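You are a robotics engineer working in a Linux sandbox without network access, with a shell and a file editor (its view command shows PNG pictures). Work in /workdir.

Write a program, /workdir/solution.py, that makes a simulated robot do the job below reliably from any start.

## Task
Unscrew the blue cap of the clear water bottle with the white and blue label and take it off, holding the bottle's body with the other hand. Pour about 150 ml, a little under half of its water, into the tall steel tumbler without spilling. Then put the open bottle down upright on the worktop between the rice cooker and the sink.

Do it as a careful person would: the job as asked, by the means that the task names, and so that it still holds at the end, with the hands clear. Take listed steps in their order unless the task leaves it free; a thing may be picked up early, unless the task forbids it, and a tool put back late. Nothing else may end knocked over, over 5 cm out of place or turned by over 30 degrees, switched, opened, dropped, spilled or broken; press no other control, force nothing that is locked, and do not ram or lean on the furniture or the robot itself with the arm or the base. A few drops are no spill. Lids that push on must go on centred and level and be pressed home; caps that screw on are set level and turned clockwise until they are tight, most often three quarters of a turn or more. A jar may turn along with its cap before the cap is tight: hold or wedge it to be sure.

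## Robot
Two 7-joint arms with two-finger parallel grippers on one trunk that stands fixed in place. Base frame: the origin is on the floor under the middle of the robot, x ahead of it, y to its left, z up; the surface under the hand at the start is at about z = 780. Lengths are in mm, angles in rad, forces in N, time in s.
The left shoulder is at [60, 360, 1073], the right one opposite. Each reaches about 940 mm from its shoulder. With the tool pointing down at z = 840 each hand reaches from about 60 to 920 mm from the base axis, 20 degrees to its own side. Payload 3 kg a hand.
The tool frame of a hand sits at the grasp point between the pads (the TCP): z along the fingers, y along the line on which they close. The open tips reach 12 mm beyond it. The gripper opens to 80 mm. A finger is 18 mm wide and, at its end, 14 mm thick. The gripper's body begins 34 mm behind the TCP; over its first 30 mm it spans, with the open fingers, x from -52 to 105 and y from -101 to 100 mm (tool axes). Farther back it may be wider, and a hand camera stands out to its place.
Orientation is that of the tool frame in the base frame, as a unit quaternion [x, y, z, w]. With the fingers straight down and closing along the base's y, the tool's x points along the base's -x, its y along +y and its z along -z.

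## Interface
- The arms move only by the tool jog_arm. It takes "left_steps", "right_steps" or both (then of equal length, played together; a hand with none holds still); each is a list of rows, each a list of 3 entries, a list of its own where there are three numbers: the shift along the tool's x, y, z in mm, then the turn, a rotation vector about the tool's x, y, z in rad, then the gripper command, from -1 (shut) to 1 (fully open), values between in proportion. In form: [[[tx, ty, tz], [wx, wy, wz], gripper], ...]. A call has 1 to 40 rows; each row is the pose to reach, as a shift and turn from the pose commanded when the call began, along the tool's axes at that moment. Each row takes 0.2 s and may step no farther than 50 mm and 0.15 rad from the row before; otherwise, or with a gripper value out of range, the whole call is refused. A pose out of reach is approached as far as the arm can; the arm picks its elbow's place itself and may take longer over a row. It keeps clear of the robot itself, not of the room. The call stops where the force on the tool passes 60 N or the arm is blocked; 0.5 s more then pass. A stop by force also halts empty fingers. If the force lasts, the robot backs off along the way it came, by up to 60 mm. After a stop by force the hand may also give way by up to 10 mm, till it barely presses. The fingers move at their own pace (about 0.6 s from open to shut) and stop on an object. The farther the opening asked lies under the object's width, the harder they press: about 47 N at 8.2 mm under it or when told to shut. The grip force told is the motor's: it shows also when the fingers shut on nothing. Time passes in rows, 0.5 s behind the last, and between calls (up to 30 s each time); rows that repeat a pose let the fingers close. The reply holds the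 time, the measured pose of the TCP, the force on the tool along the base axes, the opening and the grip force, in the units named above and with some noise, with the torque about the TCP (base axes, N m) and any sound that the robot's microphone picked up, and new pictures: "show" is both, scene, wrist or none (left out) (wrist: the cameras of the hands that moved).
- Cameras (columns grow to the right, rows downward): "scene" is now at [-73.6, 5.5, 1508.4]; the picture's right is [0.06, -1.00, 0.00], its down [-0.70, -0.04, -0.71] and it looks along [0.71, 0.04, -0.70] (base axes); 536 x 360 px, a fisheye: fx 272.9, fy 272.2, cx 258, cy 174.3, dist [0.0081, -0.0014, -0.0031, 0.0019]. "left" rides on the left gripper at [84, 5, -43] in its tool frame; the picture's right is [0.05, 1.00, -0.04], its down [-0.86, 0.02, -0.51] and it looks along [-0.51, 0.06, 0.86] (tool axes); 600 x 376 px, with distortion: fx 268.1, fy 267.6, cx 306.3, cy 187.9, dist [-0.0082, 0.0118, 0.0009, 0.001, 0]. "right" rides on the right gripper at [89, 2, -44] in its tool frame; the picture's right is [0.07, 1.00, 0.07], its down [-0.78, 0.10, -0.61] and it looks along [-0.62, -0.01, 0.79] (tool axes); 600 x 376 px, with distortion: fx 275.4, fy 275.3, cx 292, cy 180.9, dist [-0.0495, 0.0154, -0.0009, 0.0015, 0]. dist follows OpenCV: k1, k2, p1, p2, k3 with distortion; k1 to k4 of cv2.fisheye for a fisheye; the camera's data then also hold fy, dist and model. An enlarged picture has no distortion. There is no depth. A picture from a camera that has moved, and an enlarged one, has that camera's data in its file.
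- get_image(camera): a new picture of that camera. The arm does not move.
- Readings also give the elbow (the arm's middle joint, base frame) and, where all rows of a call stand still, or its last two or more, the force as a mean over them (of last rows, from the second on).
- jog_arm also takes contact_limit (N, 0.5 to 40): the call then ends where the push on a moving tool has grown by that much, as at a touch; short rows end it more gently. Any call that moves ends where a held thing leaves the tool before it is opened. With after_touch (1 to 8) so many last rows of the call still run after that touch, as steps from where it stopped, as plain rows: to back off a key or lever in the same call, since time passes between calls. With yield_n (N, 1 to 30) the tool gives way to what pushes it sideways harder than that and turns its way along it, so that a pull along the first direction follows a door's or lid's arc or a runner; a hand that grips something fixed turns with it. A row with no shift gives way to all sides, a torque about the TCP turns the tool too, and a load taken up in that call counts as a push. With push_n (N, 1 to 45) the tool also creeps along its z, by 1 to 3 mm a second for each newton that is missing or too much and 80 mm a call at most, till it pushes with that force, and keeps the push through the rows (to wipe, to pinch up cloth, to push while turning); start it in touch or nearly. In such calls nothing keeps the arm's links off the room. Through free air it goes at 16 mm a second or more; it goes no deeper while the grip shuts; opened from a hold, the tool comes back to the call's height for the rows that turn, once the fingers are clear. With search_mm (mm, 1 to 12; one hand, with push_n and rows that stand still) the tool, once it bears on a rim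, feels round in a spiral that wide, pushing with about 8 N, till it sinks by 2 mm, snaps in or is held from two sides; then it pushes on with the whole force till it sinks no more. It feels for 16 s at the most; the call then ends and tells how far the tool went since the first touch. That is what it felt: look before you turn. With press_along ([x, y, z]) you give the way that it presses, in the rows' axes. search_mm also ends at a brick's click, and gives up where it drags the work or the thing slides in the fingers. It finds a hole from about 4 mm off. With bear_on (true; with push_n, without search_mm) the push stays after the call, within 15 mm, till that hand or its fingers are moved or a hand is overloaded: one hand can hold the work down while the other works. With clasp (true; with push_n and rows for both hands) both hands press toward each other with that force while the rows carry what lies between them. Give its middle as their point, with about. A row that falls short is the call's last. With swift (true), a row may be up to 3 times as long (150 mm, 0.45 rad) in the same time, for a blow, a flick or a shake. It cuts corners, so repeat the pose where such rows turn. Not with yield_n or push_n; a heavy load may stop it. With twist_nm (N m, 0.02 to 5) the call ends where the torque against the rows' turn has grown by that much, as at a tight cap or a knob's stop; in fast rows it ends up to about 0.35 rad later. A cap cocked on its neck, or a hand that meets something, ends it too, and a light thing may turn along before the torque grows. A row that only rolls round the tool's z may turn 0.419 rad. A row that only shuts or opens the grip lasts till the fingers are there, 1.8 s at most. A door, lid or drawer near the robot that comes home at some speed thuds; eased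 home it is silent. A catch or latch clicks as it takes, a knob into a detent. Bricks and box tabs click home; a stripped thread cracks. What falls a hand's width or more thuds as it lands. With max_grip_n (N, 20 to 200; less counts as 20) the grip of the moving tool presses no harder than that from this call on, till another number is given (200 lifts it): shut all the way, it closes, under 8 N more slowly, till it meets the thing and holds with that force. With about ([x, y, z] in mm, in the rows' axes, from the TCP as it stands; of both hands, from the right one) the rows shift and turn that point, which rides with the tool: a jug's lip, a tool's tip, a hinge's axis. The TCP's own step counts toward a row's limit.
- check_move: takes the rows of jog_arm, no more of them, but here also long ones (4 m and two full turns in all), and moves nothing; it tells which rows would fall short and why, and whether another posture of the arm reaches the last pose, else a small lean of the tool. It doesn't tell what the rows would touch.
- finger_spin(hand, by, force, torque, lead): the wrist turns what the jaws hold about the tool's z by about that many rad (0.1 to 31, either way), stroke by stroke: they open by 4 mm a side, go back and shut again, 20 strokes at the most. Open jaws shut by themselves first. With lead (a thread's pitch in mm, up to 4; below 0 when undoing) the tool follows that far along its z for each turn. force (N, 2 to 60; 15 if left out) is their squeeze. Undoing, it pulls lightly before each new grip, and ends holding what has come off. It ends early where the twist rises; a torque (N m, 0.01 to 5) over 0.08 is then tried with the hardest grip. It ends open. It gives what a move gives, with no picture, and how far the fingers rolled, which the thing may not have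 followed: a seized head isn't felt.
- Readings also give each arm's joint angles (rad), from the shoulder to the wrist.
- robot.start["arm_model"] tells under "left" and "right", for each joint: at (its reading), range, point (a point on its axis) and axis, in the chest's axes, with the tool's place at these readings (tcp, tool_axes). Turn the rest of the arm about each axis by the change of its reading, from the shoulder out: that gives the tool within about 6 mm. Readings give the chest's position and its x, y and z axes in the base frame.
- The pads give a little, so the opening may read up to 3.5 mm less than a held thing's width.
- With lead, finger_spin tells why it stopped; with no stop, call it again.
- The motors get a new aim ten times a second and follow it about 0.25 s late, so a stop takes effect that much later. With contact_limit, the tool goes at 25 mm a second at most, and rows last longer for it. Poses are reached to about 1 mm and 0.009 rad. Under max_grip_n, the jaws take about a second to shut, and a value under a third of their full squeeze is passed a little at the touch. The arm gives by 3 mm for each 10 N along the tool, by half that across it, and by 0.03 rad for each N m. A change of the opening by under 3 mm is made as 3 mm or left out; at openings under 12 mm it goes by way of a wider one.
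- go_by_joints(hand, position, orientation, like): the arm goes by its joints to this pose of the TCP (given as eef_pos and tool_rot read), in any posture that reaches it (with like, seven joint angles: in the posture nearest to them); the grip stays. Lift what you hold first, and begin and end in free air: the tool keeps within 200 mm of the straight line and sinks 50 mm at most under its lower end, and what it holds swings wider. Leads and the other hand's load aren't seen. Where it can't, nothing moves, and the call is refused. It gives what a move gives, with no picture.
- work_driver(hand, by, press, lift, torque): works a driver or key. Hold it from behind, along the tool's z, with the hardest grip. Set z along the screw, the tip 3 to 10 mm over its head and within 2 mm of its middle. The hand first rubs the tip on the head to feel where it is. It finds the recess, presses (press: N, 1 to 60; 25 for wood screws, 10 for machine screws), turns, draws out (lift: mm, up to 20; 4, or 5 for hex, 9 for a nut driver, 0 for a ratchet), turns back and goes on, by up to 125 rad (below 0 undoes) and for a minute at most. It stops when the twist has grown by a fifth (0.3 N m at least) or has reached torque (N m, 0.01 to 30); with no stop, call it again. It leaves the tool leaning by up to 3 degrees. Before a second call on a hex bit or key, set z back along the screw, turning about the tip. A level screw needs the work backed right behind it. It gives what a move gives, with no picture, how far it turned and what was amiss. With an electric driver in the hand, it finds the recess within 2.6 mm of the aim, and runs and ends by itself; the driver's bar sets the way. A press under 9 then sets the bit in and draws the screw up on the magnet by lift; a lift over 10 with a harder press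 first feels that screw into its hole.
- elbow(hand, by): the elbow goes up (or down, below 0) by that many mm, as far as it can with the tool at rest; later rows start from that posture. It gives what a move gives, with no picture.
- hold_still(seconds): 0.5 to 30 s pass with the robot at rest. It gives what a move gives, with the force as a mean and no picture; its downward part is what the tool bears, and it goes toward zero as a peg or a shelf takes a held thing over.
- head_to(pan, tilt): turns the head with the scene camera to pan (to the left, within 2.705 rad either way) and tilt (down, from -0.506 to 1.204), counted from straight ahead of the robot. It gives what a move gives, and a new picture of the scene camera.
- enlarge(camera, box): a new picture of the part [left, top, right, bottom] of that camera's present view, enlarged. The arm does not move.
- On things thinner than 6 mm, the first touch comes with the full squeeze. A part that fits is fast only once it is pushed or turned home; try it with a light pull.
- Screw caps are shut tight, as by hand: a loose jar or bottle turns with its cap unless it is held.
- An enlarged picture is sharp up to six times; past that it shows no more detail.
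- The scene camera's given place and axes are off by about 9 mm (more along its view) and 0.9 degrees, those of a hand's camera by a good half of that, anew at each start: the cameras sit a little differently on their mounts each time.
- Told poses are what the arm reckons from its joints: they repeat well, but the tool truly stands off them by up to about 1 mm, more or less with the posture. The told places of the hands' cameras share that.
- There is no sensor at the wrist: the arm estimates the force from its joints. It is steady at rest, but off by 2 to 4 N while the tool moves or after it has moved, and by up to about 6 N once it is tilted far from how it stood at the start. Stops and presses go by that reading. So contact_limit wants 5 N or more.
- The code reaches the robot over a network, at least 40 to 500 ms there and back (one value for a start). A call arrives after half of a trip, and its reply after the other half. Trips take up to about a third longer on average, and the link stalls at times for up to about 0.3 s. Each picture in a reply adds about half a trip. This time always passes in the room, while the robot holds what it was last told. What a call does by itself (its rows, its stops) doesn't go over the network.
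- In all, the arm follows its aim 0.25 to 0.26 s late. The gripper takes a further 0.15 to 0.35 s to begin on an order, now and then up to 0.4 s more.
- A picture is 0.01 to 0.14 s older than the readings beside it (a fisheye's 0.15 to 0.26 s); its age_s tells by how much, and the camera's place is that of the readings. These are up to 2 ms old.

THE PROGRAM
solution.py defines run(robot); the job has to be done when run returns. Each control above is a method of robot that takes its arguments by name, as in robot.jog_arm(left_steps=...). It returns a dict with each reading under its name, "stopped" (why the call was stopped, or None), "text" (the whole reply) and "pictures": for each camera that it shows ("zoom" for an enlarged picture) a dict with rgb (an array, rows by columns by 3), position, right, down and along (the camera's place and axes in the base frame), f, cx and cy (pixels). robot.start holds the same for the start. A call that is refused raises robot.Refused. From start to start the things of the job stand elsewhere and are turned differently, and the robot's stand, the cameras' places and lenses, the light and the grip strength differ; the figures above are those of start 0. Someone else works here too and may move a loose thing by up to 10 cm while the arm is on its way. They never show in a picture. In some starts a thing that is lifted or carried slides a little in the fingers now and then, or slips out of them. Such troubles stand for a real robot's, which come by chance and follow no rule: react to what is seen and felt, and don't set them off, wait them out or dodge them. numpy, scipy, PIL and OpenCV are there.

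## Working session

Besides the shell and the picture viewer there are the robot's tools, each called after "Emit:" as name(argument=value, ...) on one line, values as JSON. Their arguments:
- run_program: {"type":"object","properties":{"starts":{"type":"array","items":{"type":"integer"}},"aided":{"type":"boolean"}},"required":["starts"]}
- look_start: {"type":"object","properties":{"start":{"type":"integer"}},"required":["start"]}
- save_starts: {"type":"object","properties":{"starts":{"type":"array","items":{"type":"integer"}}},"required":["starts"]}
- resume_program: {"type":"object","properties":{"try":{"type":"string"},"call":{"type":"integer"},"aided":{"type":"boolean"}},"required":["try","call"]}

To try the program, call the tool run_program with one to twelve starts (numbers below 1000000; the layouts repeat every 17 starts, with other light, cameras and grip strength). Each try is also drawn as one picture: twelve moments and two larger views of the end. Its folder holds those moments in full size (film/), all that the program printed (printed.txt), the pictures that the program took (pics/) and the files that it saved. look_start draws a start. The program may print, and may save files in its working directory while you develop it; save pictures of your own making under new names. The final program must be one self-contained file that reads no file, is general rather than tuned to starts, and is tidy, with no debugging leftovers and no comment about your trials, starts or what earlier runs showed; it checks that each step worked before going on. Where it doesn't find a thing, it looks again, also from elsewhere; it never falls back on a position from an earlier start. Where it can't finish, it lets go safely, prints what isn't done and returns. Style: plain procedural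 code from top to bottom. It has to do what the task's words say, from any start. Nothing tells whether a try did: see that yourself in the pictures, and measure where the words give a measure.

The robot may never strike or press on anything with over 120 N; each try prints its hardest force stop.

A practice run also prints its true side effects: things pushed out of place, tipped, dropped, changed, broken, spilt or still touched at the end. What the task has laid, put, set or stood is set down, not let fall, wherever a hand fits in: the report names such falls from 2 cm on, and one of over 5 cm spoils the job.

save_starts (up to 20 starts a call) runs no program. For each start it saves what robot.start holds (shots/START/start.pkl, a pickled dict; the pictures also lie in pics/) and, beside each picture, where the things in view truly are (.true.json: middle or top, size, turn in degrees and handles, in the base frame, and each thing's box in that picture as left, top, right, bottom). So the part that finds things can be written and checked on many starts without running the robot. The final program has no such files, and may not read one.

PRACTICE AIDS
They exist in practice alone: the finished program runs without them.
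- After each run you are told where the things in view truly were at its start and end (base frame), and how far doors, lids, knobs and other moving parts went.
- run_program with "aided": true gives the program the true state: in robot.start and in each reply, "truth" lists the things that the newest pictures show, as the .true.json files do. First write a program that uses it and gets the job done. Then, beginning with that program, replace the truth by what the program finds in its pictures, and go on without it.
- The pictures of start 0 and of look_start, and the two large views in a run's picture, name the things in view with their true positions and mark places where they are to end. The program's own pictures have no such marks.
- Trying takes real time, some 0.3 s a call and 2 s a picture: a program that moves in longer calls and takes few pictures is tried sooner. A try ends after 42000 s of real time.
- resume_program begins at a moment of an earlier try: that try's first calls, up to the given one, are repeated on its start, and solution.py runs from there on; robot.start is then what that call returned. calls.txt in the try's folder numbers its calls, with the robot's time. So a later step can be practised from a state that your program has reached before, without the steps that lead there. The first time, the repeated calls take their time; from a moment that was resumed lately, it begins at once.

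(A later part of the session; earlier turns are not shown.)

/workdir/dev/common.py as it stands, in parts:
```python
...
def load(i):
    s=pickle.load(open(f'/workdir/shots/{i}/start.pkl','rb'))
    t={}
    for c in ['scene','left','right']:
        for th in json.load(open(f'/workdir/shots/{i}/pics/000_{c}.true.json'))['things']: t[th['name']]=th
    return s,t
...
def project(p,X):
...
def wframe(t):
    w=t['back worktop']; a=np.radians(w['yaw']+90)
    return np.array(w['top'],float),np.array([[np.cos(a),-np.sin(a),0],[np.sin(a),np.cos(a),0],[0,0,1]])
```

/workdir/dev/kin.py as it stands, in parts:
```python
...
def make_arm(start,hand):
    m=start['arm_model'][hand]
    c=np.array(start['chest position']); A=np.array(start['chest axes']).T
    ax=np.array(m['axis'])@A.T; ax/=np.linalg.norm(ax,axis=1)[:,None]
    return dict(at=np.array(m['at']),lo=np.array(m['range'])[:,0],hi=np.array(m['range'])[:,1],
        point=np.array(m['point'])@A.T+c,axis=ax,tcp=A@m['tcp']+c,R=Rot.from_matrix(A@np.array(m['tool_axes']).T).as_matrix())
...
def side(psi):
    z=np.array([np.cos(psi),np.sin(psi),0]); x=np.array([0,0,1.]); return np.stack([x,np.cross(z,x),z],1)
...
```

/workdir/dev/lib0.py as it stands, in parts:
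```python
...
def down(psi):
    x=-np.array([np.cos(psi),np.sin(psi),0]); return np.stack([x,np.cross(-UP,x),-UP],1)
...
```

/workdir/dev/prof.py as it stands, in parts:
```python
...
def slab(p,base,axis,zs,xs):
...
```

View /workdir/pics/m.png

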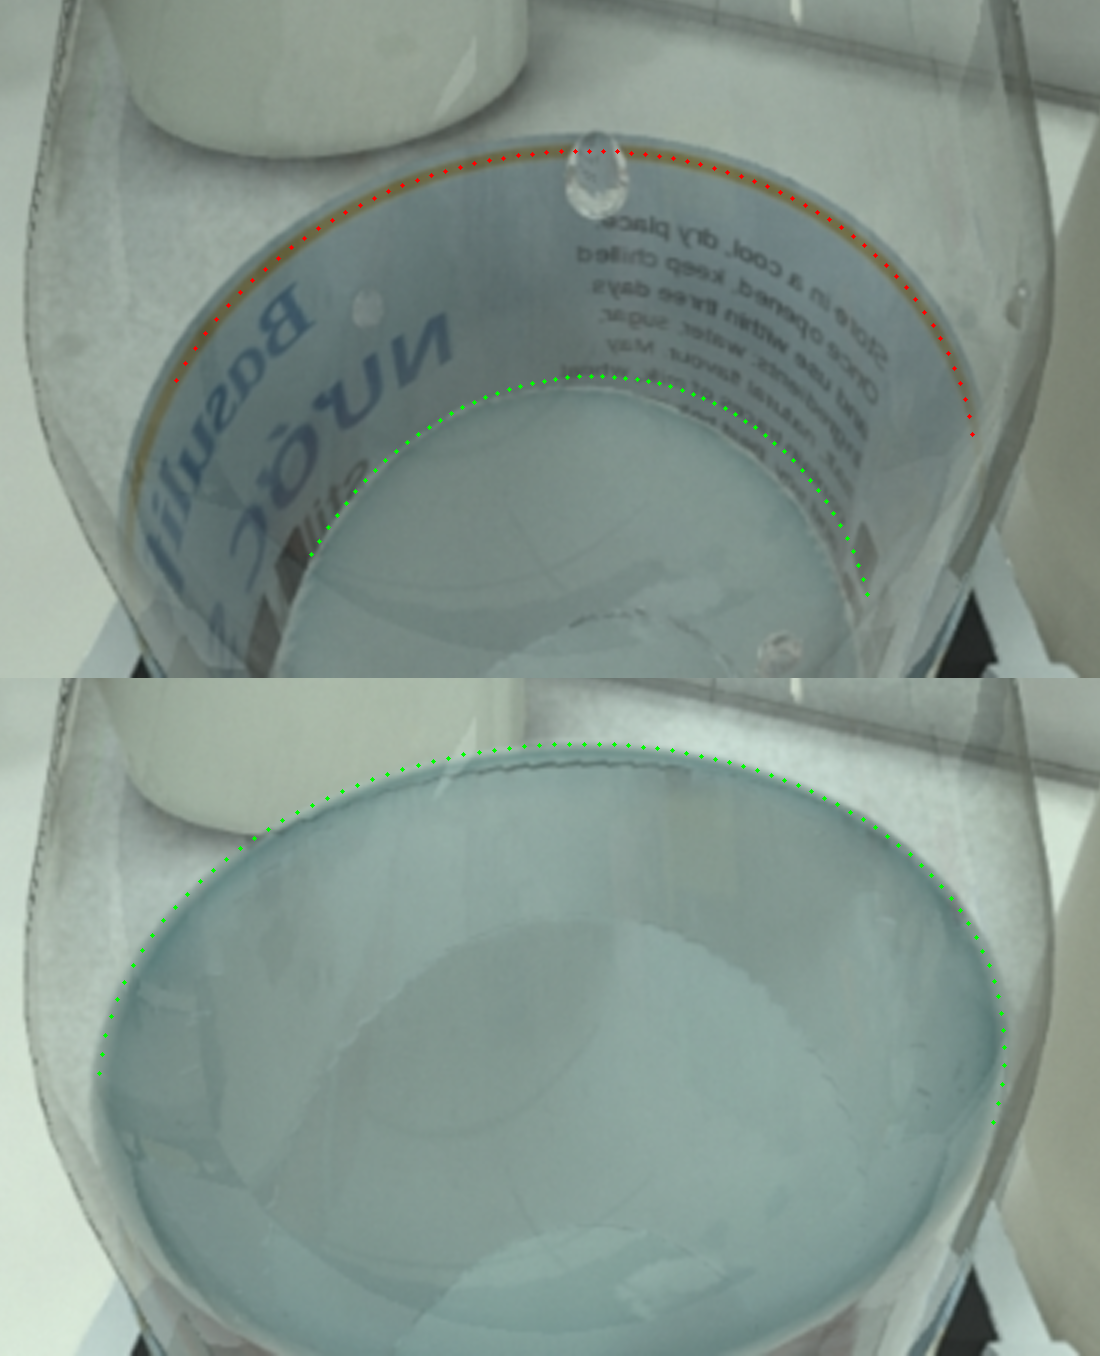

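```bash
cd /workdir; tail -18 runs/007_start0/calls.txt | tr '\n' ';'; cat > dev/flow.py <<'E'
import numpy as np, re
from scipy.optimize import least_squares
from scipy.interpolate import RegularGridInterpolator
PROF=np.array([(0,25),(5,29.5),(12,31),(138,31),(148,29.5),(157,25.5),(167,21.3),(176,17.2),(183,13.5),(208,13.5)])
Z=np.arange(1.5,208,1.); R=np.interp(Z,*PROF.T)-1
def vol(deg,head):
    th=np.radians(deg); y=-R[-1]+(np.asarray(head)[...,None]+(208-Z)*np.cos(th))/np.sin(th)
    c=np.clip(y/R,-1,1); return (R*R*(np.pi-np.arccos(c)+c*np.sqrt(1-c*c))).sum(-1)/1000
def upright(level): return np.interp(level,Z+.5,np.cumsum(np.pi*R*R))/1000
DEG=np.arange(55,100,.5); VS=np.arange(60,440,2.); HS=np.arange(-60,40,.5)
TAB=np.array([np.interp(VS,vol(d,HS),HS) for d in DEG])
def head(d,V):
    i=min(max((d-DEG[0])/.5,0),len(DEG)-1.001); j=min(max((V-VS[0])/2,0),len(VS)-1.001); a,b=int(i),int(j); i-=a; j-=b
    return (TAB[a,b]*(1-j)+TAB[a,b+1]*j)*(1-i)+(TAB[a+1,b]*(1-j)+TAB[a+1,b+1]*j)*i
def sim(V,tt,dd,c,p,h0,doff,dt=.05):
    T=np.arange(tt[0],tt[-1],dt); D=np.interp(T,tt,dd)+doff; out=[]
    for d in D:
        V-=dt*c*max((head(d,V)-h0)/5,0)**p; out.append(V)
    return T,np.array(out)
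def weighs(run):
    g=[]
    for l in open(f'/workdir/runs/{run}/printed.txt'):
        if l.startswith('TILT'): g.append([])
        m=re.match(r'WEIGH \d+ \[.*?, .*?, (.*?)\].* t (.*)',l)
        if m: g[-1].append((float(m[2]),float(m[1])))
    return [np.array(x) for x in g]
if __name__=='__main__':
    t6=[142.9,153.4,164.0,174.6,185.2,195.7]; d6=[75.93,78.29,79.65,82.42,83.69,86.22]
    tt=[140];dd=[73.3]
    for t,d in zip(t6,d6): tt+=[t-.55,t-.3]; dd+=[dd[-1],d]
    tt+=[205.65,206.25,207];dd+=[86.22,73,60]
    runs=[('006_start0',tt,dd,50.0),('007_start0',[112,112.85,118.45,127.15,127.35,127.55,127.75,128.15,129],[75,75,86.37,86.37,85,83,80,74,65],47.75)]
    for L0 in (124,128,132):
      def res(x,show=False):
        c,p,h0,doff,k=x; r=[]
        for run,tt,dd,dl in runs:
            T,V=sim(upright(L0),tt,dd,c,p,h0,doff)
            for w in weighs(run):
                if w[0,0]<tt[0]: continue
                e=w[:,1]+k*.00981*np.interp(w[:,0]-.6,T,V); r+=list((e-e.mean())/.015)
            r.append((V[-1]-upright(L0-dl))/1.5)
            if show: print('   ',run,'model %.1f level %.1f'%(V[0]-V[-1],upright(L0)-upright(L0-dl)))
        return np.array(r+[doff/1.0])
      s=least_squares(res,[10,2,0,0,1],diff_step=1e-3,x_scale=[1,.1,.1,.1,.01]); 
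      print(L0,upright(L0),s.x.round(2),np.sqrt(np.diag(np.linalg.inv(s.jac.T@s.jac))).round(2),np.sqrt(np.mean(s.fun**2))); res(s.x,True)
E
python3 dev/flow.py
```

```text
40 109.5 s jog_arm;41 110.9 s hold_still;42 112.6 s jog_arm;43 118.8 s jog_arm;44 119.0 s enlarge;45 120.3 s hold_still;46 120.5 s enlarge;47 121.8 s hold_still;48 121.9 s enlarge;49 123.2 s hold_still;50 124.4 s hold_still;51 125.6 s hold_still;52 126.8 s hold_still;53 129.3 s jog_arm;54 132.3 s jog_arm;55 132.6 s enlarge;56 132.8 s enlarge;57 133.1 s enlarge;124 344.4625441227319 [ 0.37  3.8  -7.34 -0.58  0.8 ] [1.09 1.69 4.83 0.98 0.04] 0.7879753504375687
    006_start0 model 141.5 level 141.4
    007_start0 model 135.6 level 135.0
128 355.77227767565506 [ 0.71  3.45 -5.16 -0.6   0.81] [1.67 1.42 3.96 0.97 0.04] 0.7724734278920002
    006_start0 model 141.3 level 141.4
    007_start0 model 135.8 level 135.0
132 367.08201122857827 [ 1.26  3.14 -2.99 -0.56  0.81] [2.31 1.19 3.23 0.95 0.04] 0.7554593570028999
    006_start0 model 141.2 level 141.4
    007_start0 model 135.9 level 135.0
```

Emit:
save_starts(starts=[17,18,19,20,21,22,23,24,25,26,27,28,29,30,31,32,33,35,36,52])

```text
shots/17: start.pkl, pics/000_scene.true.json, pics/000_right.true.json, pics/000_left.true.json
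shots/18: start.pkl, pics/000_scene.true.json, pics/000_right.true.json, pics/000_left.true.json
shots/19: start.pkl, pics/000_scene.true.json, pics/000_right.true.json, pics/000_left.true.json
shots/20: start.pkl, pics/000_scene.true.json, pics/000_right.true.json, pics/000_left.true.json
shots/21: start.pkl, pics/000_scene.true.json, pics/000_right.true.json, pics/000_left.true.json
shots/22: start.pkl, pics/000_scene.true.json, pics/000_right.true.json, pics/000_left.true.json
shots/23: start.pkl, pics/000_scene.true.json, pics/000_right.true.json, pics/000_left.true.json
shots/24: start.pkl, pics/000_scene.true.json, pics/000_right.true.json, pics/000_left.true.json
shots/25: start.pkl, pics/000_scene.true.json, pics/000_right.true.json, pics/000_left.true.json
shots/26: start.pkl, pics/000_scene.true.json, pics/000_right.true.json, pics/000_left.true.json
shots/27: start.pkl, pics/000_scene.true.json, pics/000_right.true.json, pics/000_left.true.json
shots/28: start.pkl, pics/000_scene.true.json, pics/000_right.true.json, pics/000_left.true.json
shots/29: start.pkl, pics/000_scene.true.json, pics/000_right.true.json, pics/000_left.true.json
shots/30: start.pkl, pics/000_scene.true.json, pics/000_right.true.json, pics/000_left.true.json
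shots/31: start.pkl, pics/000_scene.true.json, pics/000_right.true.json, pics/000_left.true.json
shots/32: start.pkl, pics/000_scene.true.json, pics/000_right.true.json, pics/000_left.true.json
shots/33: start.pkl, pics/000_scene.true.json, pics/000_right.true.json, pics/000_left.true.json
shots/35: start.pkl, pics/000_scene.true.json, pics/000_right.true.json, pics/000_left.true.json
shots/36: start.pkl, pics/000_scene.true.json, pics/000_right.true.json, pics/000_left.true.json
shots/52: start.pkl, pics/000_scene.true.json, pics/000_right.true.json, pics/000_left.true.json
```

Emit:
save_starts(starts=[34,37,38,39,40,41,42,43,44,45,46,47,48,49,50,51,53,69,70,86])

```text
shots/34: start.pkl, pics/000_scene.true.json, pics/000_right.true.json, pics/000_left.true.json
shots/37: start.pkl, pics/000_scene.true.json, pics/000_right.true.json, pics/000_left.true.json
shots/38: start.pkl, pics/000_scene.true.json, pics/000_right.true.json, pics/000_left.true.json
shots/39: start.pkl, pics/000_scene.true.json, pics/000_right.true.json, pics/000_left.true.json
shots/40: start.pkl, pics/000_scene.true.json, pics/000_right.true.json, pics/000_left.true.json
shots/41: start.pkl, pics/000_scene.true.json, pics/000_right.true.json, pics/000_left.true.json
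shots/42: start.pkl, pics/000_scene.true.json, pics/000_right.true.json, pics/000_left.true.json
shots/43: start.pkl, pics/000_scene.true.json, pics/000_right.true.json, pics/000_left.true.json
shots/44: start.pkl, pics/000_scene.true.json, pics/000_right.true.json, pics/000_left.true.json
shots/45: start.pkl, pics/000_scene.true.json, pics/000_right.true.json, pics/000_left.true.json
shots/46: start.pkl, pics/000_scene.true.json, pics/000_right.true.json, pics/000_left.true.json
shots/47: start.pkl, pics/000_scene.true.json, pics/000_right.true.json, pics/000_left.true.json
shots/48: start.pkl, pics/000_scene.true.json, pics/000_right.true.json, pics/000_left.true.json
shots/49: start.pkl, pics/000_scene.true.json, pics/000_right.true.json, pics/000_left.true.json
shots/50: start.pkl, pics/000_scene.true.json, pics/000_right.true.json, pics/000_left.true.json
shots/51: start.pkl, pics/000_scene.true.json, pics/000_right.true.json, pics/000_left.true.json
shots/53: start.pkl, pics/000_scene.true.json, pics/000_right.true.json, pics/000_left.true.json
shots/69: start.pkl, pics/000_scene.true.json, pics/000_right.true.json, pics/000_left.true.json
shots/70: start.pkl, pics/000_scene.true.json, pics/000_right.true.json, pics/000_left.true.json
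shots/86: start.pkl, pics/000_scene.true.json, pics/000_right.true.json, pics/000_left.true.json
```

```bash
cd /workdir; cat > dev/st.py <<'E'
import sys,os; sys.path.insert(0,'/workdir/dev')
from common import *
np.set_printoptions(precision=0,suppress=True)
S=sorted(int(x) for x in os.listdir('shots'))
for i in sorted(S,key=lambda i:(i%17,i)):
    if i%17>3: break
    s,t=load(i); print(i,t['water bottle']['centre'],t['water bottle']['yaw'],t['steel tumbler']['centre'],t['back worktop']['top'],t['back worktop']['yaw'],s['left_eef_pos'],s['right_eef_pos'],s['head pan, tilt'],list(t)[4:])
M=[]
for i in S:
    s,t=load(i)
    for c in ('left','right'):
        p=s['pictures'][c]; M.append(list((p['position']-s[c+'_eef_pos'])*[-1,1,-1])+list(np.degrees([np.arctan2(p['along'][0],-p['along'][2]),p['along'][1],p['right'][0]]))+[p['f']])
M=np.array(M); print(M.min(0),M.max(0),M.mean(0))
crops=[]
for i in S:
    s,t=load(i); p=s['pictures']['scene']; u,v=project(p,t['water bottle']['centre']); crops.append(cv2.resize(cv2.getRectSubPix(p['rgb'],(50,66),(u,v)),None,fx=3,fy=3,interpolation=cv2.INTER_CUBIC))
while len(crops)%12: crops.append(crops[0]*0)
cv2.imwrite('pics/m.png',np.vstack([np.hstack(crops[k:k+12]) for k in range(0,len(crops),12)])[:,:,::-1])
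E
python3 dev/st.py
```

```text
0 [740.0, -110.0, 884.0] -170.0 [877.0, -27.0, 875.0] [777.0, 165.0, 780.0] -97.0 [590.3, 283.6, 1233.7] [612.3, -280.3, 1302.5] [0.059, 0.78] []
17 [740.0, -110.0, 884.0] -170.0 [877.0, -27.0, 875.0] [777.0, 165.0, 780.0] -97.0 [535.4, 152.1, 1218.3] [515.8, -289.8, 1284.1] [0.243, 1.007] []
34 [740.0, -110.0, 884.0] -170.0 [877.0, -27.0, 875.0] [777.0, 165.0, 780.0] -97.0 [579.8, 248.2, 1247.0] [465.7, -271.0, 1238.2] [0.365, 0.993] []
51 [740.0, -110.0, 884.0] -170.0 [877.0, -27.0, 875.0] [777.0, 165.0, 780.0] -97.0 [533.6, 247.5, 1298.2] [595.9, -262.1, 1284.8] [-0.005, 0.621] []
1 [530.0, 468.0, 878.0] 75.0 [612.0, 816.0, 869.0] [348.0, 723.0, 774.0] -46.0 [363.4, 522.8, 1199.2] [483.7, 39.7, 1236.4] [1.175, 1.014] []
18 [530.0, 468.0, 878.0] 75.0 [612.0, 816.0, 869.0] [348.0, 723.0, 774.0] -46.0 [319.0, 459.8, 1277.3] [403.5, 72.7, 1264.5] [0.747, 0.569] []
35 [530.0, 468.0, 878.0] 75.0 [612.0, 816.0, 869.0] [348.0, 723.0, 774.0] -46.0 [389.5, 498.8, 1239.6] [403.4, 75.3, 1266.8] [0.768, 0.576] []
52 [529.0, 468.0, 878.0] 75.0 [611.0, 817.0, 869.0] [347.0, 723.0, 774.0] -46.0 [321.6, 411.0, 1289.1] [484.5, 17.6, 1210.1] [0.658, 0.529] []
69 [530.0, 468.0, 878.0] 75.0 [612.0, 816.0, 869.0] [348.0, 723.0, 774.0] -46.0 [393.7, 465.4, 1264.1] [483.9, 31.5, 1271.6] [1.035, 0.738] []
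86 [530.0, 468.0, 878.0] 75.0 [612.0, 816.0, 869.0] [348.0, 723.0, 774.0] -46.0 [426.0, 515.6, 1288.5] [481.5, 57.3, 1211.4] [1.187, 0.874] []
2 [700.0, -249.0, 890.0] 65.0 [925.0, -147.0, 881.0] [893.0, -40.0, 786.0] -128.0 [554.9, 72.7, 1260.0] [525.3, -435.3, 1301.1] [0.271, 0.869] []
19 [700.0, -249.0, 890.0] 65.0 [925.0, -148.0, 881.0] [893.0, -40.0, 786.0] -128.0 [483.8, 42.7, 1298.9] [550.0, -396.9, 1216.7] [0.051, 0.656] []
36 [700.0, -249.0, 890.0] 65.0 [925.0, -147.0, 881.0] [893.0, -40.0, 786.0] -128.0 [480.9, 65.2, 1285.0] [482.3, -383.8, 1295.3] [0.182, 0.325] []
53 [700.0, -249.0, 890.0] 65.0 [925.0, -147.0, 881.0] [893.0, -40.0, 786.0] -128.0 [584.6, 145.1, 1288.3] [493.0, -395.1, 1207.6] [-0.225, 0.442] []
70 [700.0, -249.0, 890.0] 65.0 [925.0, -148.0, 881.0] [893.0, -40.0, 786.0] -128.0 [536.1, 105.0, 1240.5] [493.5, -293.7, 1297.3] [0.188, 0.599] []
3 [768.0, -89.0, 874.0] 34.0 [898.0, 68.0, 865.0] [803.0, 233.0, 770.0] -89.0 [593.6, 225.4, 1266.9] [519.0, -277.1, 1239.6] [-0.14, 0.431] []
20 [768.0, -89.0, 874.0] 34.0 [898.0, 68.0, 865.0] [803.0, 233.0, 770.0] -89.0 [441.4, 201.4, 1299.9] [646.9, -214.8, 1219.0] [0.428, 0.744] []
37 [768.0, -89.0, 874.0] 34.0 [898.0, 68.0, 865.0] [803.0, 233.0, 770.0] -89.0 [533.4, 283.7, 1240.9] [588.2, -293.0, 1206.0] [0.361, 0.754] []
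[ 80.  -6. -50.  30.  -4.  -6. 240.] [ 95.   7. -41.  39.   4.   5. 328.] [ 88.   0. -46.  34.   0.   0. 284.]
```

View /workdir/pics/m.png

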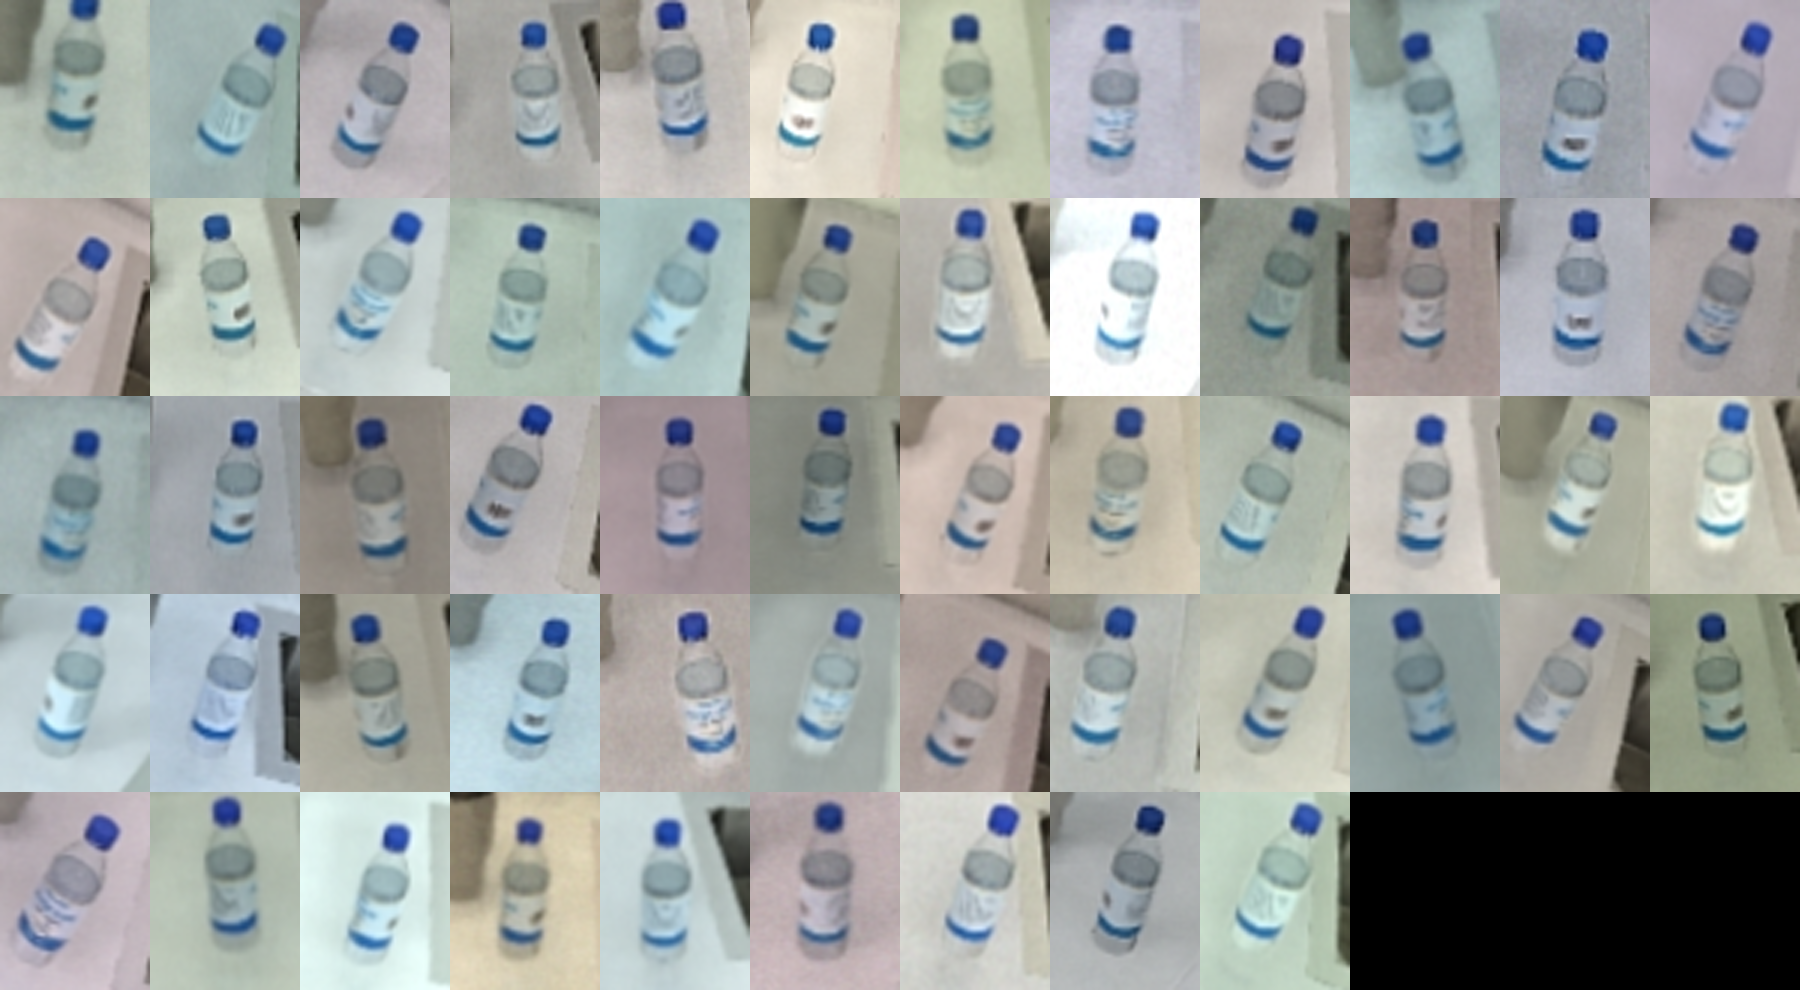

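```bash
cd /workdir; cat > dev/pol.py <<'E'
import sys; sys.path.insert(0,'/workdir/dev')
from common import *; from kin import *
np.set_printoptions(precision=3,suppress=True,linewidth=200)
s,t=load(0)
def track(arm,qa,qb,w=None):
    pa,Ra,_,_=fk(arm,np.array(qa)); pb,Rb,_,_=fk(arm,np.array(qb))
    if w is None: w=Rot.from_matrix(Rb[0]@Ra[0].T).as_rotvec()
    q=np.array([qa])
    for f in np.linspace(0,1,60):
        q,e=ik(arm,q,pa[0]+(pb[0]-pa[0])*f,Rot.from_rotvec(np.array(w)*f).as_matrix()@Ra[0],3,0)
    q,e=ik(arm,q,pb[0],Rb[0],5,0)
    print('pred',q[0],'\nreal',np.array(qb))
L=make_arm(s,'left'); R=make_arm(s,'right')
track(L,[1.267,0.478,-0.398,1.787,-1.787,1.063,-0.803],[1.211,0.929,-0.323,1.642,-1.798,1.141,-0.485])
track(L,[1.211,0.929,-0.323,1.642,-1.798,1.141,-0.485],[0.997,1.126,-0.353,1.267,-1.831,0.956,-0.602])
track(L,[0.913,0.908,-0.485,1.583,-1.89,0.92,-0.482],[0.789,0.73,-0.326,1.463,-1.264,0.97,-2.599])
track(R,[0.075,0.047,0.072,1.412,-0.003,1.682,0.145],[0.243,0.593,0.171,1.119,-0.098,1.435,0.047])
track(R,[-0.143,0.71,0.737,1.26,-0.463,1.337,-3.437],[0.211,0.595,0.195,1.281,-0.106,1.269,-0.176],[0,0,-3.437])
E
python3 dev/pol.py
```

```text
pred [ 1.223  0.932 -0.338  1.642 -1.789  1.133 -0.483] 
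real [ 1.211  0.929 -0.323  1.642 -1.798  1.141 -0.485]
pred [ 0.997  1.126 -0.353  1.267 -1.831  0.956 -0.602] 
real [ 0.997  1.126 -0.353  1.267 -1.831  0.956 -0.602]
pred [ 0.794  0.731 -0.333  1.463 -1.26   0.967 -2.6  ] 
real [ 0.789  0.73  -0.326  1.463 -1.264  0.97  -2.599]
pred [ 0.242  0.593  0.173  1.119 -0.099  1.435  0.047] 
real [ 0.243  0.593  0.171  1.119 -0.098  1.435  0.047]
pred [ 0.2    0.596  0.211  1.281 -0.115  1.27  -0.171] 
real [ 0.211  0.595  0.195  1.281 -0.106  1.269 -0.176]
```

```bash
mkdir -p /workdir/src; cd /workdir; cat > src/a_head.py <<'E'
"""Unscrew the water bottle, pour about 150 ml into the steel tumbler and stand the bottle down.

One hand (the holder) grips the bottle's body from the side. The other (the helper) takes the cap
off, sets it down and then watches the tumbler. Lengths are in mm, volumes in ml.
"""
import cv2
import numpy as np
from scipy.ndimage import gaussian_filter1d, map_coordinates
from scipy.optimize import brentq, least_squares, minimize
from scipy.spatial.transform import Rotation

# The bottle, with heights counted from its foot: (height, outer radius), and what sits on it.
BOTTLE = np.array([(0, 25), (5, 29.5), (12, 31), (138, 31), (148, 29.5), (157, 25.5), (167, 21.3),
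                   (176, 17.2), (183, 13.5), (208, 13.5)])
MOUTH, NECK_R, WALL = 208.0, 13.5, 1.0
CAP_TOP, CAP_H = 212.0, 16.0
RIM, RIM_R = 190.0, 49.0

# Outlines as circles (radius, height above the thing's top).
OUTLINES = {"cap": [(15.8, 0), (16.4, -1), (16.4, -16), (16.2, -19), (16.2, -21)],
            "tumbler": [(46.3, 0)]}

POUR_ML = 150.0
WORKTOP_GUESS = 780.0
GRIP_HEIGHT = 80.0
ROW_S = 0.2
UP = np.array([0.0, 0.0, 1.0])
OUTWARD = {"left": 1, "right": -1}

# What the filter estimates: how each camera sits off its told place, and the tops of the two things.
SLOT = {"scene": slice(0, 6), "left": slice(6, 12), "right": slice(12, 18),
        "cap": slice(18, 21), "tumbler": slice(21, 24)}


class Failed(Exception):
    """A step could not be done."""


# ---------------------------------------------------------------- geometry

def level_dir(angle):
    return np.array([np.cos(angle), np.sin(angle), 0.0])


def bearing(vector):
    return np.arctan2(vector[1], vector[0])


def turn(rotvec):
    return Rotation.from_rotvec(rotvec).as_matrix()


def rotvec(matrix):
    return Rotation.from_matrix(matrix).as_rotvec()


def skew(v):
    return np.array([[0, -v[2], v[1]], [v[2], 0, -v[0]], [-v[1], v[0], 0]])


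def at_height(point, z):
    return np.array([point[0], point[1], z])


def apart(a, b):
    """Distance as seen from above."""
    return np.linalg.norm((a - b)[..., :2], axis=-1)


def grid(*axes):
    return np.stack(np.meshgrid(*axes, indexing="ij"), -1).reshape(-1, len(axes)).astype(float)


def sideways(heading):
    """Tool axes with the fingers level along the heading and the camera on top."""
    z = level_dir(heading)
    return np.stack([UP, np.cross(z, UP), z], 1)


def downward(heading):
    """Tool axes with the fingers down and the camera looking toward the heading."""
    x = -level_dir(heading)
    return np.stack([x, np.cross(-UP, x), -UP], 1)


def tipped(heading, angle):
    """The turn that tips what is upright toward the heading."""
    return turn(np.cross(UP, level_dir(heading)) * angle)


E
cat > src/b_vision.py <<'E'
# ---------------------------------------------------------------- pictures

def camera_axes(pic):
    return np.stack([pic["right"], pic["down"], pic["along"]], 1)


def with_pose(pic, position, axes):
    return dict(pic, position=position, right=axes[:, 0], down=axes[:, 1], along=axes[:, 2])


def project(pic, points):
    x, y, z = np.moveaxis((points - pic["position"]) @ camera_axes(pic), -1, 0)
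    k = pic.get("dist")
    if pic.get("model") == "fisheye":
        r = np.hypot(x, y) + 1e-9
        angle = np.arctan2(r, z)
        gain = angle * np.polyval([k[3], k[2], k[1], k[0], 1], angle ** 2) / r
        a, b = x * gain, y * gain
    else:
        a, b = x / np.maximum(z, 1e-3), y / np.maximum(z, 1e-3)
        if k is not None:
            a, b = np.clip(a, -3, 3), np.clip(b, -3, 3)
            r2 = np.minimum(a * a + b * b, 2.5)
            gain = np.polyval([k[4], k[1], k[0], 1], r2)
            a, b = (a * gain + 2 * k[2] * a * b + k[3] * (r2 + 2 * a * a),
                    b * gain + 2 * k[3] * a * b + k[2] * (r2 + 2 * b * b))
    return np.stack([pic["cx"] + pic["f"] * a, pic["cy"] + pic.get("fy", pic["f"]) * b], -1)


def sample(image, uv):
    """Values at pixel places, NaN outside the picture."""
    return map_coordinates(image, [uv[..., 1], uv[..., 0]], order=1, cval=np.nan)


def shades(pic):
    """Lightness and a few hues, with the picture's pale parts taken as white."""
    rgb = cv2.GaussianBlur(np.asarray(pic["rgb"], np.float32), (0, 0), 0.6)
    flat = rgb[::3, ::3].reshape(-1, 3)
    paleness = flat.min(1)
    white = np.median(flat[paleness >= np.percentile(paleness, 65)], axis=0)
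    r, g, b = np.moveaxis(rgb / np.maximum(white, 1), -1, 0)
    return {"light": (r + g + b) / 3,
            "blue": (b - r) / (b + r + 0.12),
            "wood": (r - g) / (r + g + 0.12),
            "green": (g - np.maximum(b, 0.9 * r)) / (g + b + 0.12)}


def probe(pic, image, places, offsets):
    """Values round each place, at offsets (to the side, toward the camera, up)."""
    toward = (pic["position"] - places) * [1, 1, 0]
    toward /= np.linalg.norm(toward, axis=1, keepdims=True) + 1e-9
    frames = np.stack([np.cross(UP, toward), toward, np.broadcast_to(UP, toward.shape)], 1)
    return sample(image, project(pic, places[:, None] + np.array(offsets, float) @ frames))


def likeness(pic, thing, tops, whole=False):
    """How well the picture shows the thing with its top at each place; whole: label and all."""
    shade = shades(pic)
    if thing == "cap":
        inner = probe(pic, shade["blue"], tops, [(0, 0, -8), (9, 0, -8), (-9, 0, -8), (0, -8, -3), (0, 8, -13)])
        outer = probe(pic, shade["blue"], tops, [(25, 0, -8), (-25, 0, -8), (0, -23, 9), (18, -18, 5), (-18, -18, 5)])
        score = (inner.min(1) + inner.mean(1)) / 2 - np.maximum(outer.max(1), 0)
        if whole:
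            band = probe(pic, shade["blue"], tops, [(0, 31, 44), (18, 25, 44), (-18, 25, 44)])
            label = probe(pic, shade["blue"], tops, [(0, 31, 100), (18, 25, 100), (-18, 25, 100)])
            score = np.minimum(score, 2.5 * (band.mean(1) - label.mean(1)))
    else:
        inner = probe(pic, shade["light"], tops, [(0, 0, 0), (36, 0, 0), (-36, 0, 0), (0, 32, 0), (0, -32, 0),
                                                  (25, 23, 0), (-25, 23, 0), (25, -23, 0), (-25, -23, 0)])
        outer = probe(pic, shade["light"], tops, [(60, 0, 0), (-60, 0, 0), (0, -62, 3), (44, -44, 2), (-44, -44, 2)])
        body = probe(pic, shade["light"], tops, [(0, 49, -16), (30, 39, -18), (-30, 39, -18), (0, 48, -60),
                                                 (25, 40, -90), (-25, 40, -90), (0, 37, -150)])
        dark = np.sort(inner, 1)[:, -3:].mean(1)
        around = np.minimum(np.median(outer, 1), body.min(1))
        score = (around - dark) / (around + dark + 0.2) - 1.5 * np.maximum(np.sort(body, 1)[:, -2] - 0.85, 0)
    return np.nan_to_num(score, nan=-1)


def spot(pic, thing, near, reach, whole=False):
    """The likeliest places of the thing's top within reach of a point at its height, best first."""
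    steps = np.arange(-reach, reach + 1, 3 if reach < 300 else 6)
    tops = near + grid(steps, steps, [0])
    tops = tops[np.isfinite(sample(np.zeros(pic["rgb"].shape[:2]), project(pic, tops)))]
    if not len(tops):
        return []
    score = likeness(pic, thing, tops, whole)
    found = []
    while len(found) < 3 and score.max() > (0.2 if thing == "cap" else 0.1):
        found.append(tops[score.argmax()])
        score[apart(tops, found[-1]) < 70] = -1
    return found


def fit_outline(pic, thing, top):
    """The top's place at which the thing's outline lies on the picture's edges, or None."""
    shade = shades(pic)
    image = np.maximum(shade["blue"], 0) if thing == "cap" else -0.5 * np.log(shade["light"] + 0.15)
    angles = np.linspace(0, 2 * np.pi, 72, endpoint=False)
    model = np.array([r * level_dir(a) + z * UP for r, z in OUTLINES[thing] for a in angles])
    for window in (9, 4, 1.5):
        px = pic["f"] / ((top - pic["position"]) @ pic["along"])
        uv = project(pic, top + model)
        hull = cv2.convexHull(uv.astype(np.float32), returnPoints=False)[:, 0]
        uv = uv[hull]
        normal = (np.roll(uv, -1, 0) - np.roll(uv, 1, 0))[:, ::-1] * [1, -1]
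        normal /= np.linalg.norm(normal, axis=1, keepdims=True) + 1e-9
        normal *= np.sign(((uv - uv.mean(0)) * normal).sum(1, keepdims=True))
        steps = np.arange(-window * px - 2, window * px + 2, 0.25)
        across = sample(image, uv[:, None] + steps[:, None] * normal[:, None])
        fall = np.nan_to_num(-gaussian_filter1d(across, 5, axis=1, order=1, mode="nearest"))
        edge = uv + steps[fall.argmax(1), None] * normal
        clear = fall.max(1) > 0.004

        def miss(place):
            return ((project(pic, place + model[hull]) - edge) * normal).sum(1)[clear] / px

        if clear.mean() < 0.7:
            return None
        top = least_squares(miss, top, loss="cauchy", f_scale=window / 8).x
    return top if (np.abs(miss(top)) < 0.5 + 0.6 / px).sum() > 0.72 * len(hull) else None


def front_edge(pic, foot):
    """The worktop's frame, from the top of the wooden doors under its slab.

    Its origin is on the front edge next to the bottle's foot, x toward the wall, y to the left.
    """
    wood = np.clip(shades(pic)["wood"] / 0.2, 0, 1)
    along = np.arange(-400, 401, 20)
    best = (0, 0, 0)
    for headings in (np.arange(-90, 91, 2.0), np.arange(-2, 2.1, 0.25)):
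        for heading in np.radians(headings) + best[1]:
            depths = np.arange(-420, 11, 3)
            points = foot + grid(depths, along, [-45]) @ turn(UP * heading).T
            rows = np.nan_to_num(sample(wood, project(pic, points))).reshape(len(depths), -1).mean(1)
            step = -gaussian_filter1d(rows, 3, order=1, mode="nearest") * 7.5
            best = max(best, (step.max(), heading, depths[step.argmax()]))
    if best[0] < 0.25:
        return None
    return foot + level_dir(best[1]) * best[2], turn(UP * best[1])


def sink_middle(pic, edge):
    """Where along the front edge the dark basin lies, or None."""
    origin, axes = edge
    along, depths = np.arange(-1200, 1201, 10), np.arange(190, 441, 25)
    light = sample(shades(pic)["light"], project(pic, origin + grid(depths, along, [0]) @ axes.T))
    dark = (np.nan_to_num(light, nan=1) < 0.62).reshape(len(depths), -1).mean(0)
    score = np.convolve(dark, np.r_[[-1 / 8] * 4, 0, [1 / 37] * 37, 0, [-1 / 8] * 4], "same")
    return along[score.argmax()] if score.max() > 0.5 else None


def cooker_middle(pic, edge, sink):
    """Where along the front edge the rice cooker's green label lies, or None."""
    origin, axes = edge
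    places = grid(np.arange(0, 351, 10), -np.sign(sink) * np.arange(250, 1301, 10), [95])
    shade = shades(pic)
    points = origin + places @ axes.T
    label = probe(pic, shade["green"], points, grid([-14, 0, 14], [0], [-9, 9]))
    around = probe(pic, shade["green"], points, [(75, 0, 0), (-75, 0, 0), (0, 0, 70), (0, 0, -70)])
    score = np.nan_to_num(label.mean(1) - np.nan_to_num(around).max(1), nan=-1)
    return places[score.argmax(), 1] if score.max() > 0.1 else None


E
cat > dev/t_coarse.py <<'E'
import sys,os,time; sys.path.insert(0,'/workdir/dev')
from common import load,wframe
exec(open('/workdir/src/a_head.py').read()+open('/workdir/src/b_vision.py').read())
np.set_printoptions(precision=0,suppress=True)
for i in sorted(int(x) for x in os.listdir('shots')):
    s,t=load(i); o,R=wframe(t); p=s['pictures']['scene']; t0=time.time()
    B=np.array(t['water bottle']['centre'])+UP*108; U=np.array(t['steel tumbler']['centre'])+UP*95
    c=spot(p,'cap',np.array([600,0,992.]),950,True)
    if not c: print(i,'NO CAP'); continue
    u=spot(p,'tumbler',c[0]-22*UP,650)
    e=front_edge(p,c[0]-212*UP)
    line=f"{i:2d} cap {[(int(apart(x,B)),round(float(likeness(p,'cap',x[None],True)[0]),2)) for x in c]} tum {[(int(apart(x,U)),round(float(likeness(p,'tumbler',x[None])[0]),2)) for x in u]}"
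    if e is not None:
        w=R.T@(e[0]-o); k=sink_middle(p,e)
        line+=' edge %.0f yaw %.1f sink %s'%(w[0],np.degrees(bearing(R.T@e[1][:,0])),None if k is None else round(k+w[1]))
        if k is not None: line+=' cooker %s'%[None if (x:=cooker_middle(s['pictures'][cam],e,k)) is None else round(x+w[1]) for cam in ('scene','left','right')]
    for cam in ('left','right'):
        q=s['pictures'][cam]
        line+=' |'+cam[0]+' '+str([int(apart(x,B)) for x in spot(q,'cap',B,150)])+str([int(apart(x,U)) for x in spot(q,'tumbler',U,150)])
    print(line,'%.1fs'%(time.time()-t0))
E
python3 dev/t_coarse.py
```

```text
 0 cap [(894, 0.22)] tum [(555, 0.11)] |l [][4, 152] |r [10][3] 0.4s
1 NO CAP
2 NO CAP
3 NO CAP
 4 cap [(866, 0.35)] tum [(1165, 0.18)] |l [3][10] |r [3][33] 0.3s
5 NO CAP
6 NO CAP
7 NO CAP
8 NO CAP
 9 cap [(901, 0.29)] tum [(633, 0.12)] |l [0][6, 157] |r [10][3] 0.4s
10 NO CAP
11 NO CAP
12 NO CAP
13 cap [(864, 0.27)] tum [(1241, 0.14), (611, 0.13)] |l [][16] |r [4][18] 0.4s
14 NO CAP
15 cap [(895, 0.28)] tum [(669, 0.13)] |l [6][6] |r [13][20] 0.4s
16 NO CAP
17 cap [(894, 0.32)] tum [(572, 0.1)] |l [9, 186][12] |r [10][9] 0.4s
18 cap [(774, 0.22)] tum [] |l [0][9] |r [][] 0.3s
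19 NO CAP
20 NO CAP
21 cap [(857, 0.33)] tum [(549, 0.12)] |l [0][13] |r [13][4] 0.3s
22 NO CAP
23 NO CAP
24 NO CAP
25 NO CAP
26 cap [(890, 0.25)] tum [(617, 0.11), (1252, 0.1)] |l [][24] |r [20][] 0.4s
27 NO CAP
28 cap [(836, 0.28)] tum [(744, 0.11)] |l [23][27] |r [6][4] 0.4s
29 NO CAP
30 NO CAP
31 NO CAP
32 NO CAP
33 NO CAP
34 cap [(891, 0.23)] tum [(549, 0.13)] |l [3, 184][4] |r [4][24] 0.4s
35 NO CAP
36 NO CAP
37 NO CAP
38 NO CAP
39 NO CAP
40 NO CAP
41 NO CAP
42 NO CAP
43 NO CAP
44 NO CAP
45 cap [(847, 0.28)] tum [(1382, 0.28), (742, 0.14)] |l [13][18] |r [4][57] 0.4s
46 NO CAP
47 NO CAP
48 NO CAP
49 cap [(916, 0.27)] tum [(689, 0.1)] |l [12, 177][15] |r [8][18, 201] 0.3s
50 NO CAP
51 NO CAP
52 NO CAP
53 NO CAP
69 NO CAP
70 NO CAP
86 NO CAP
```

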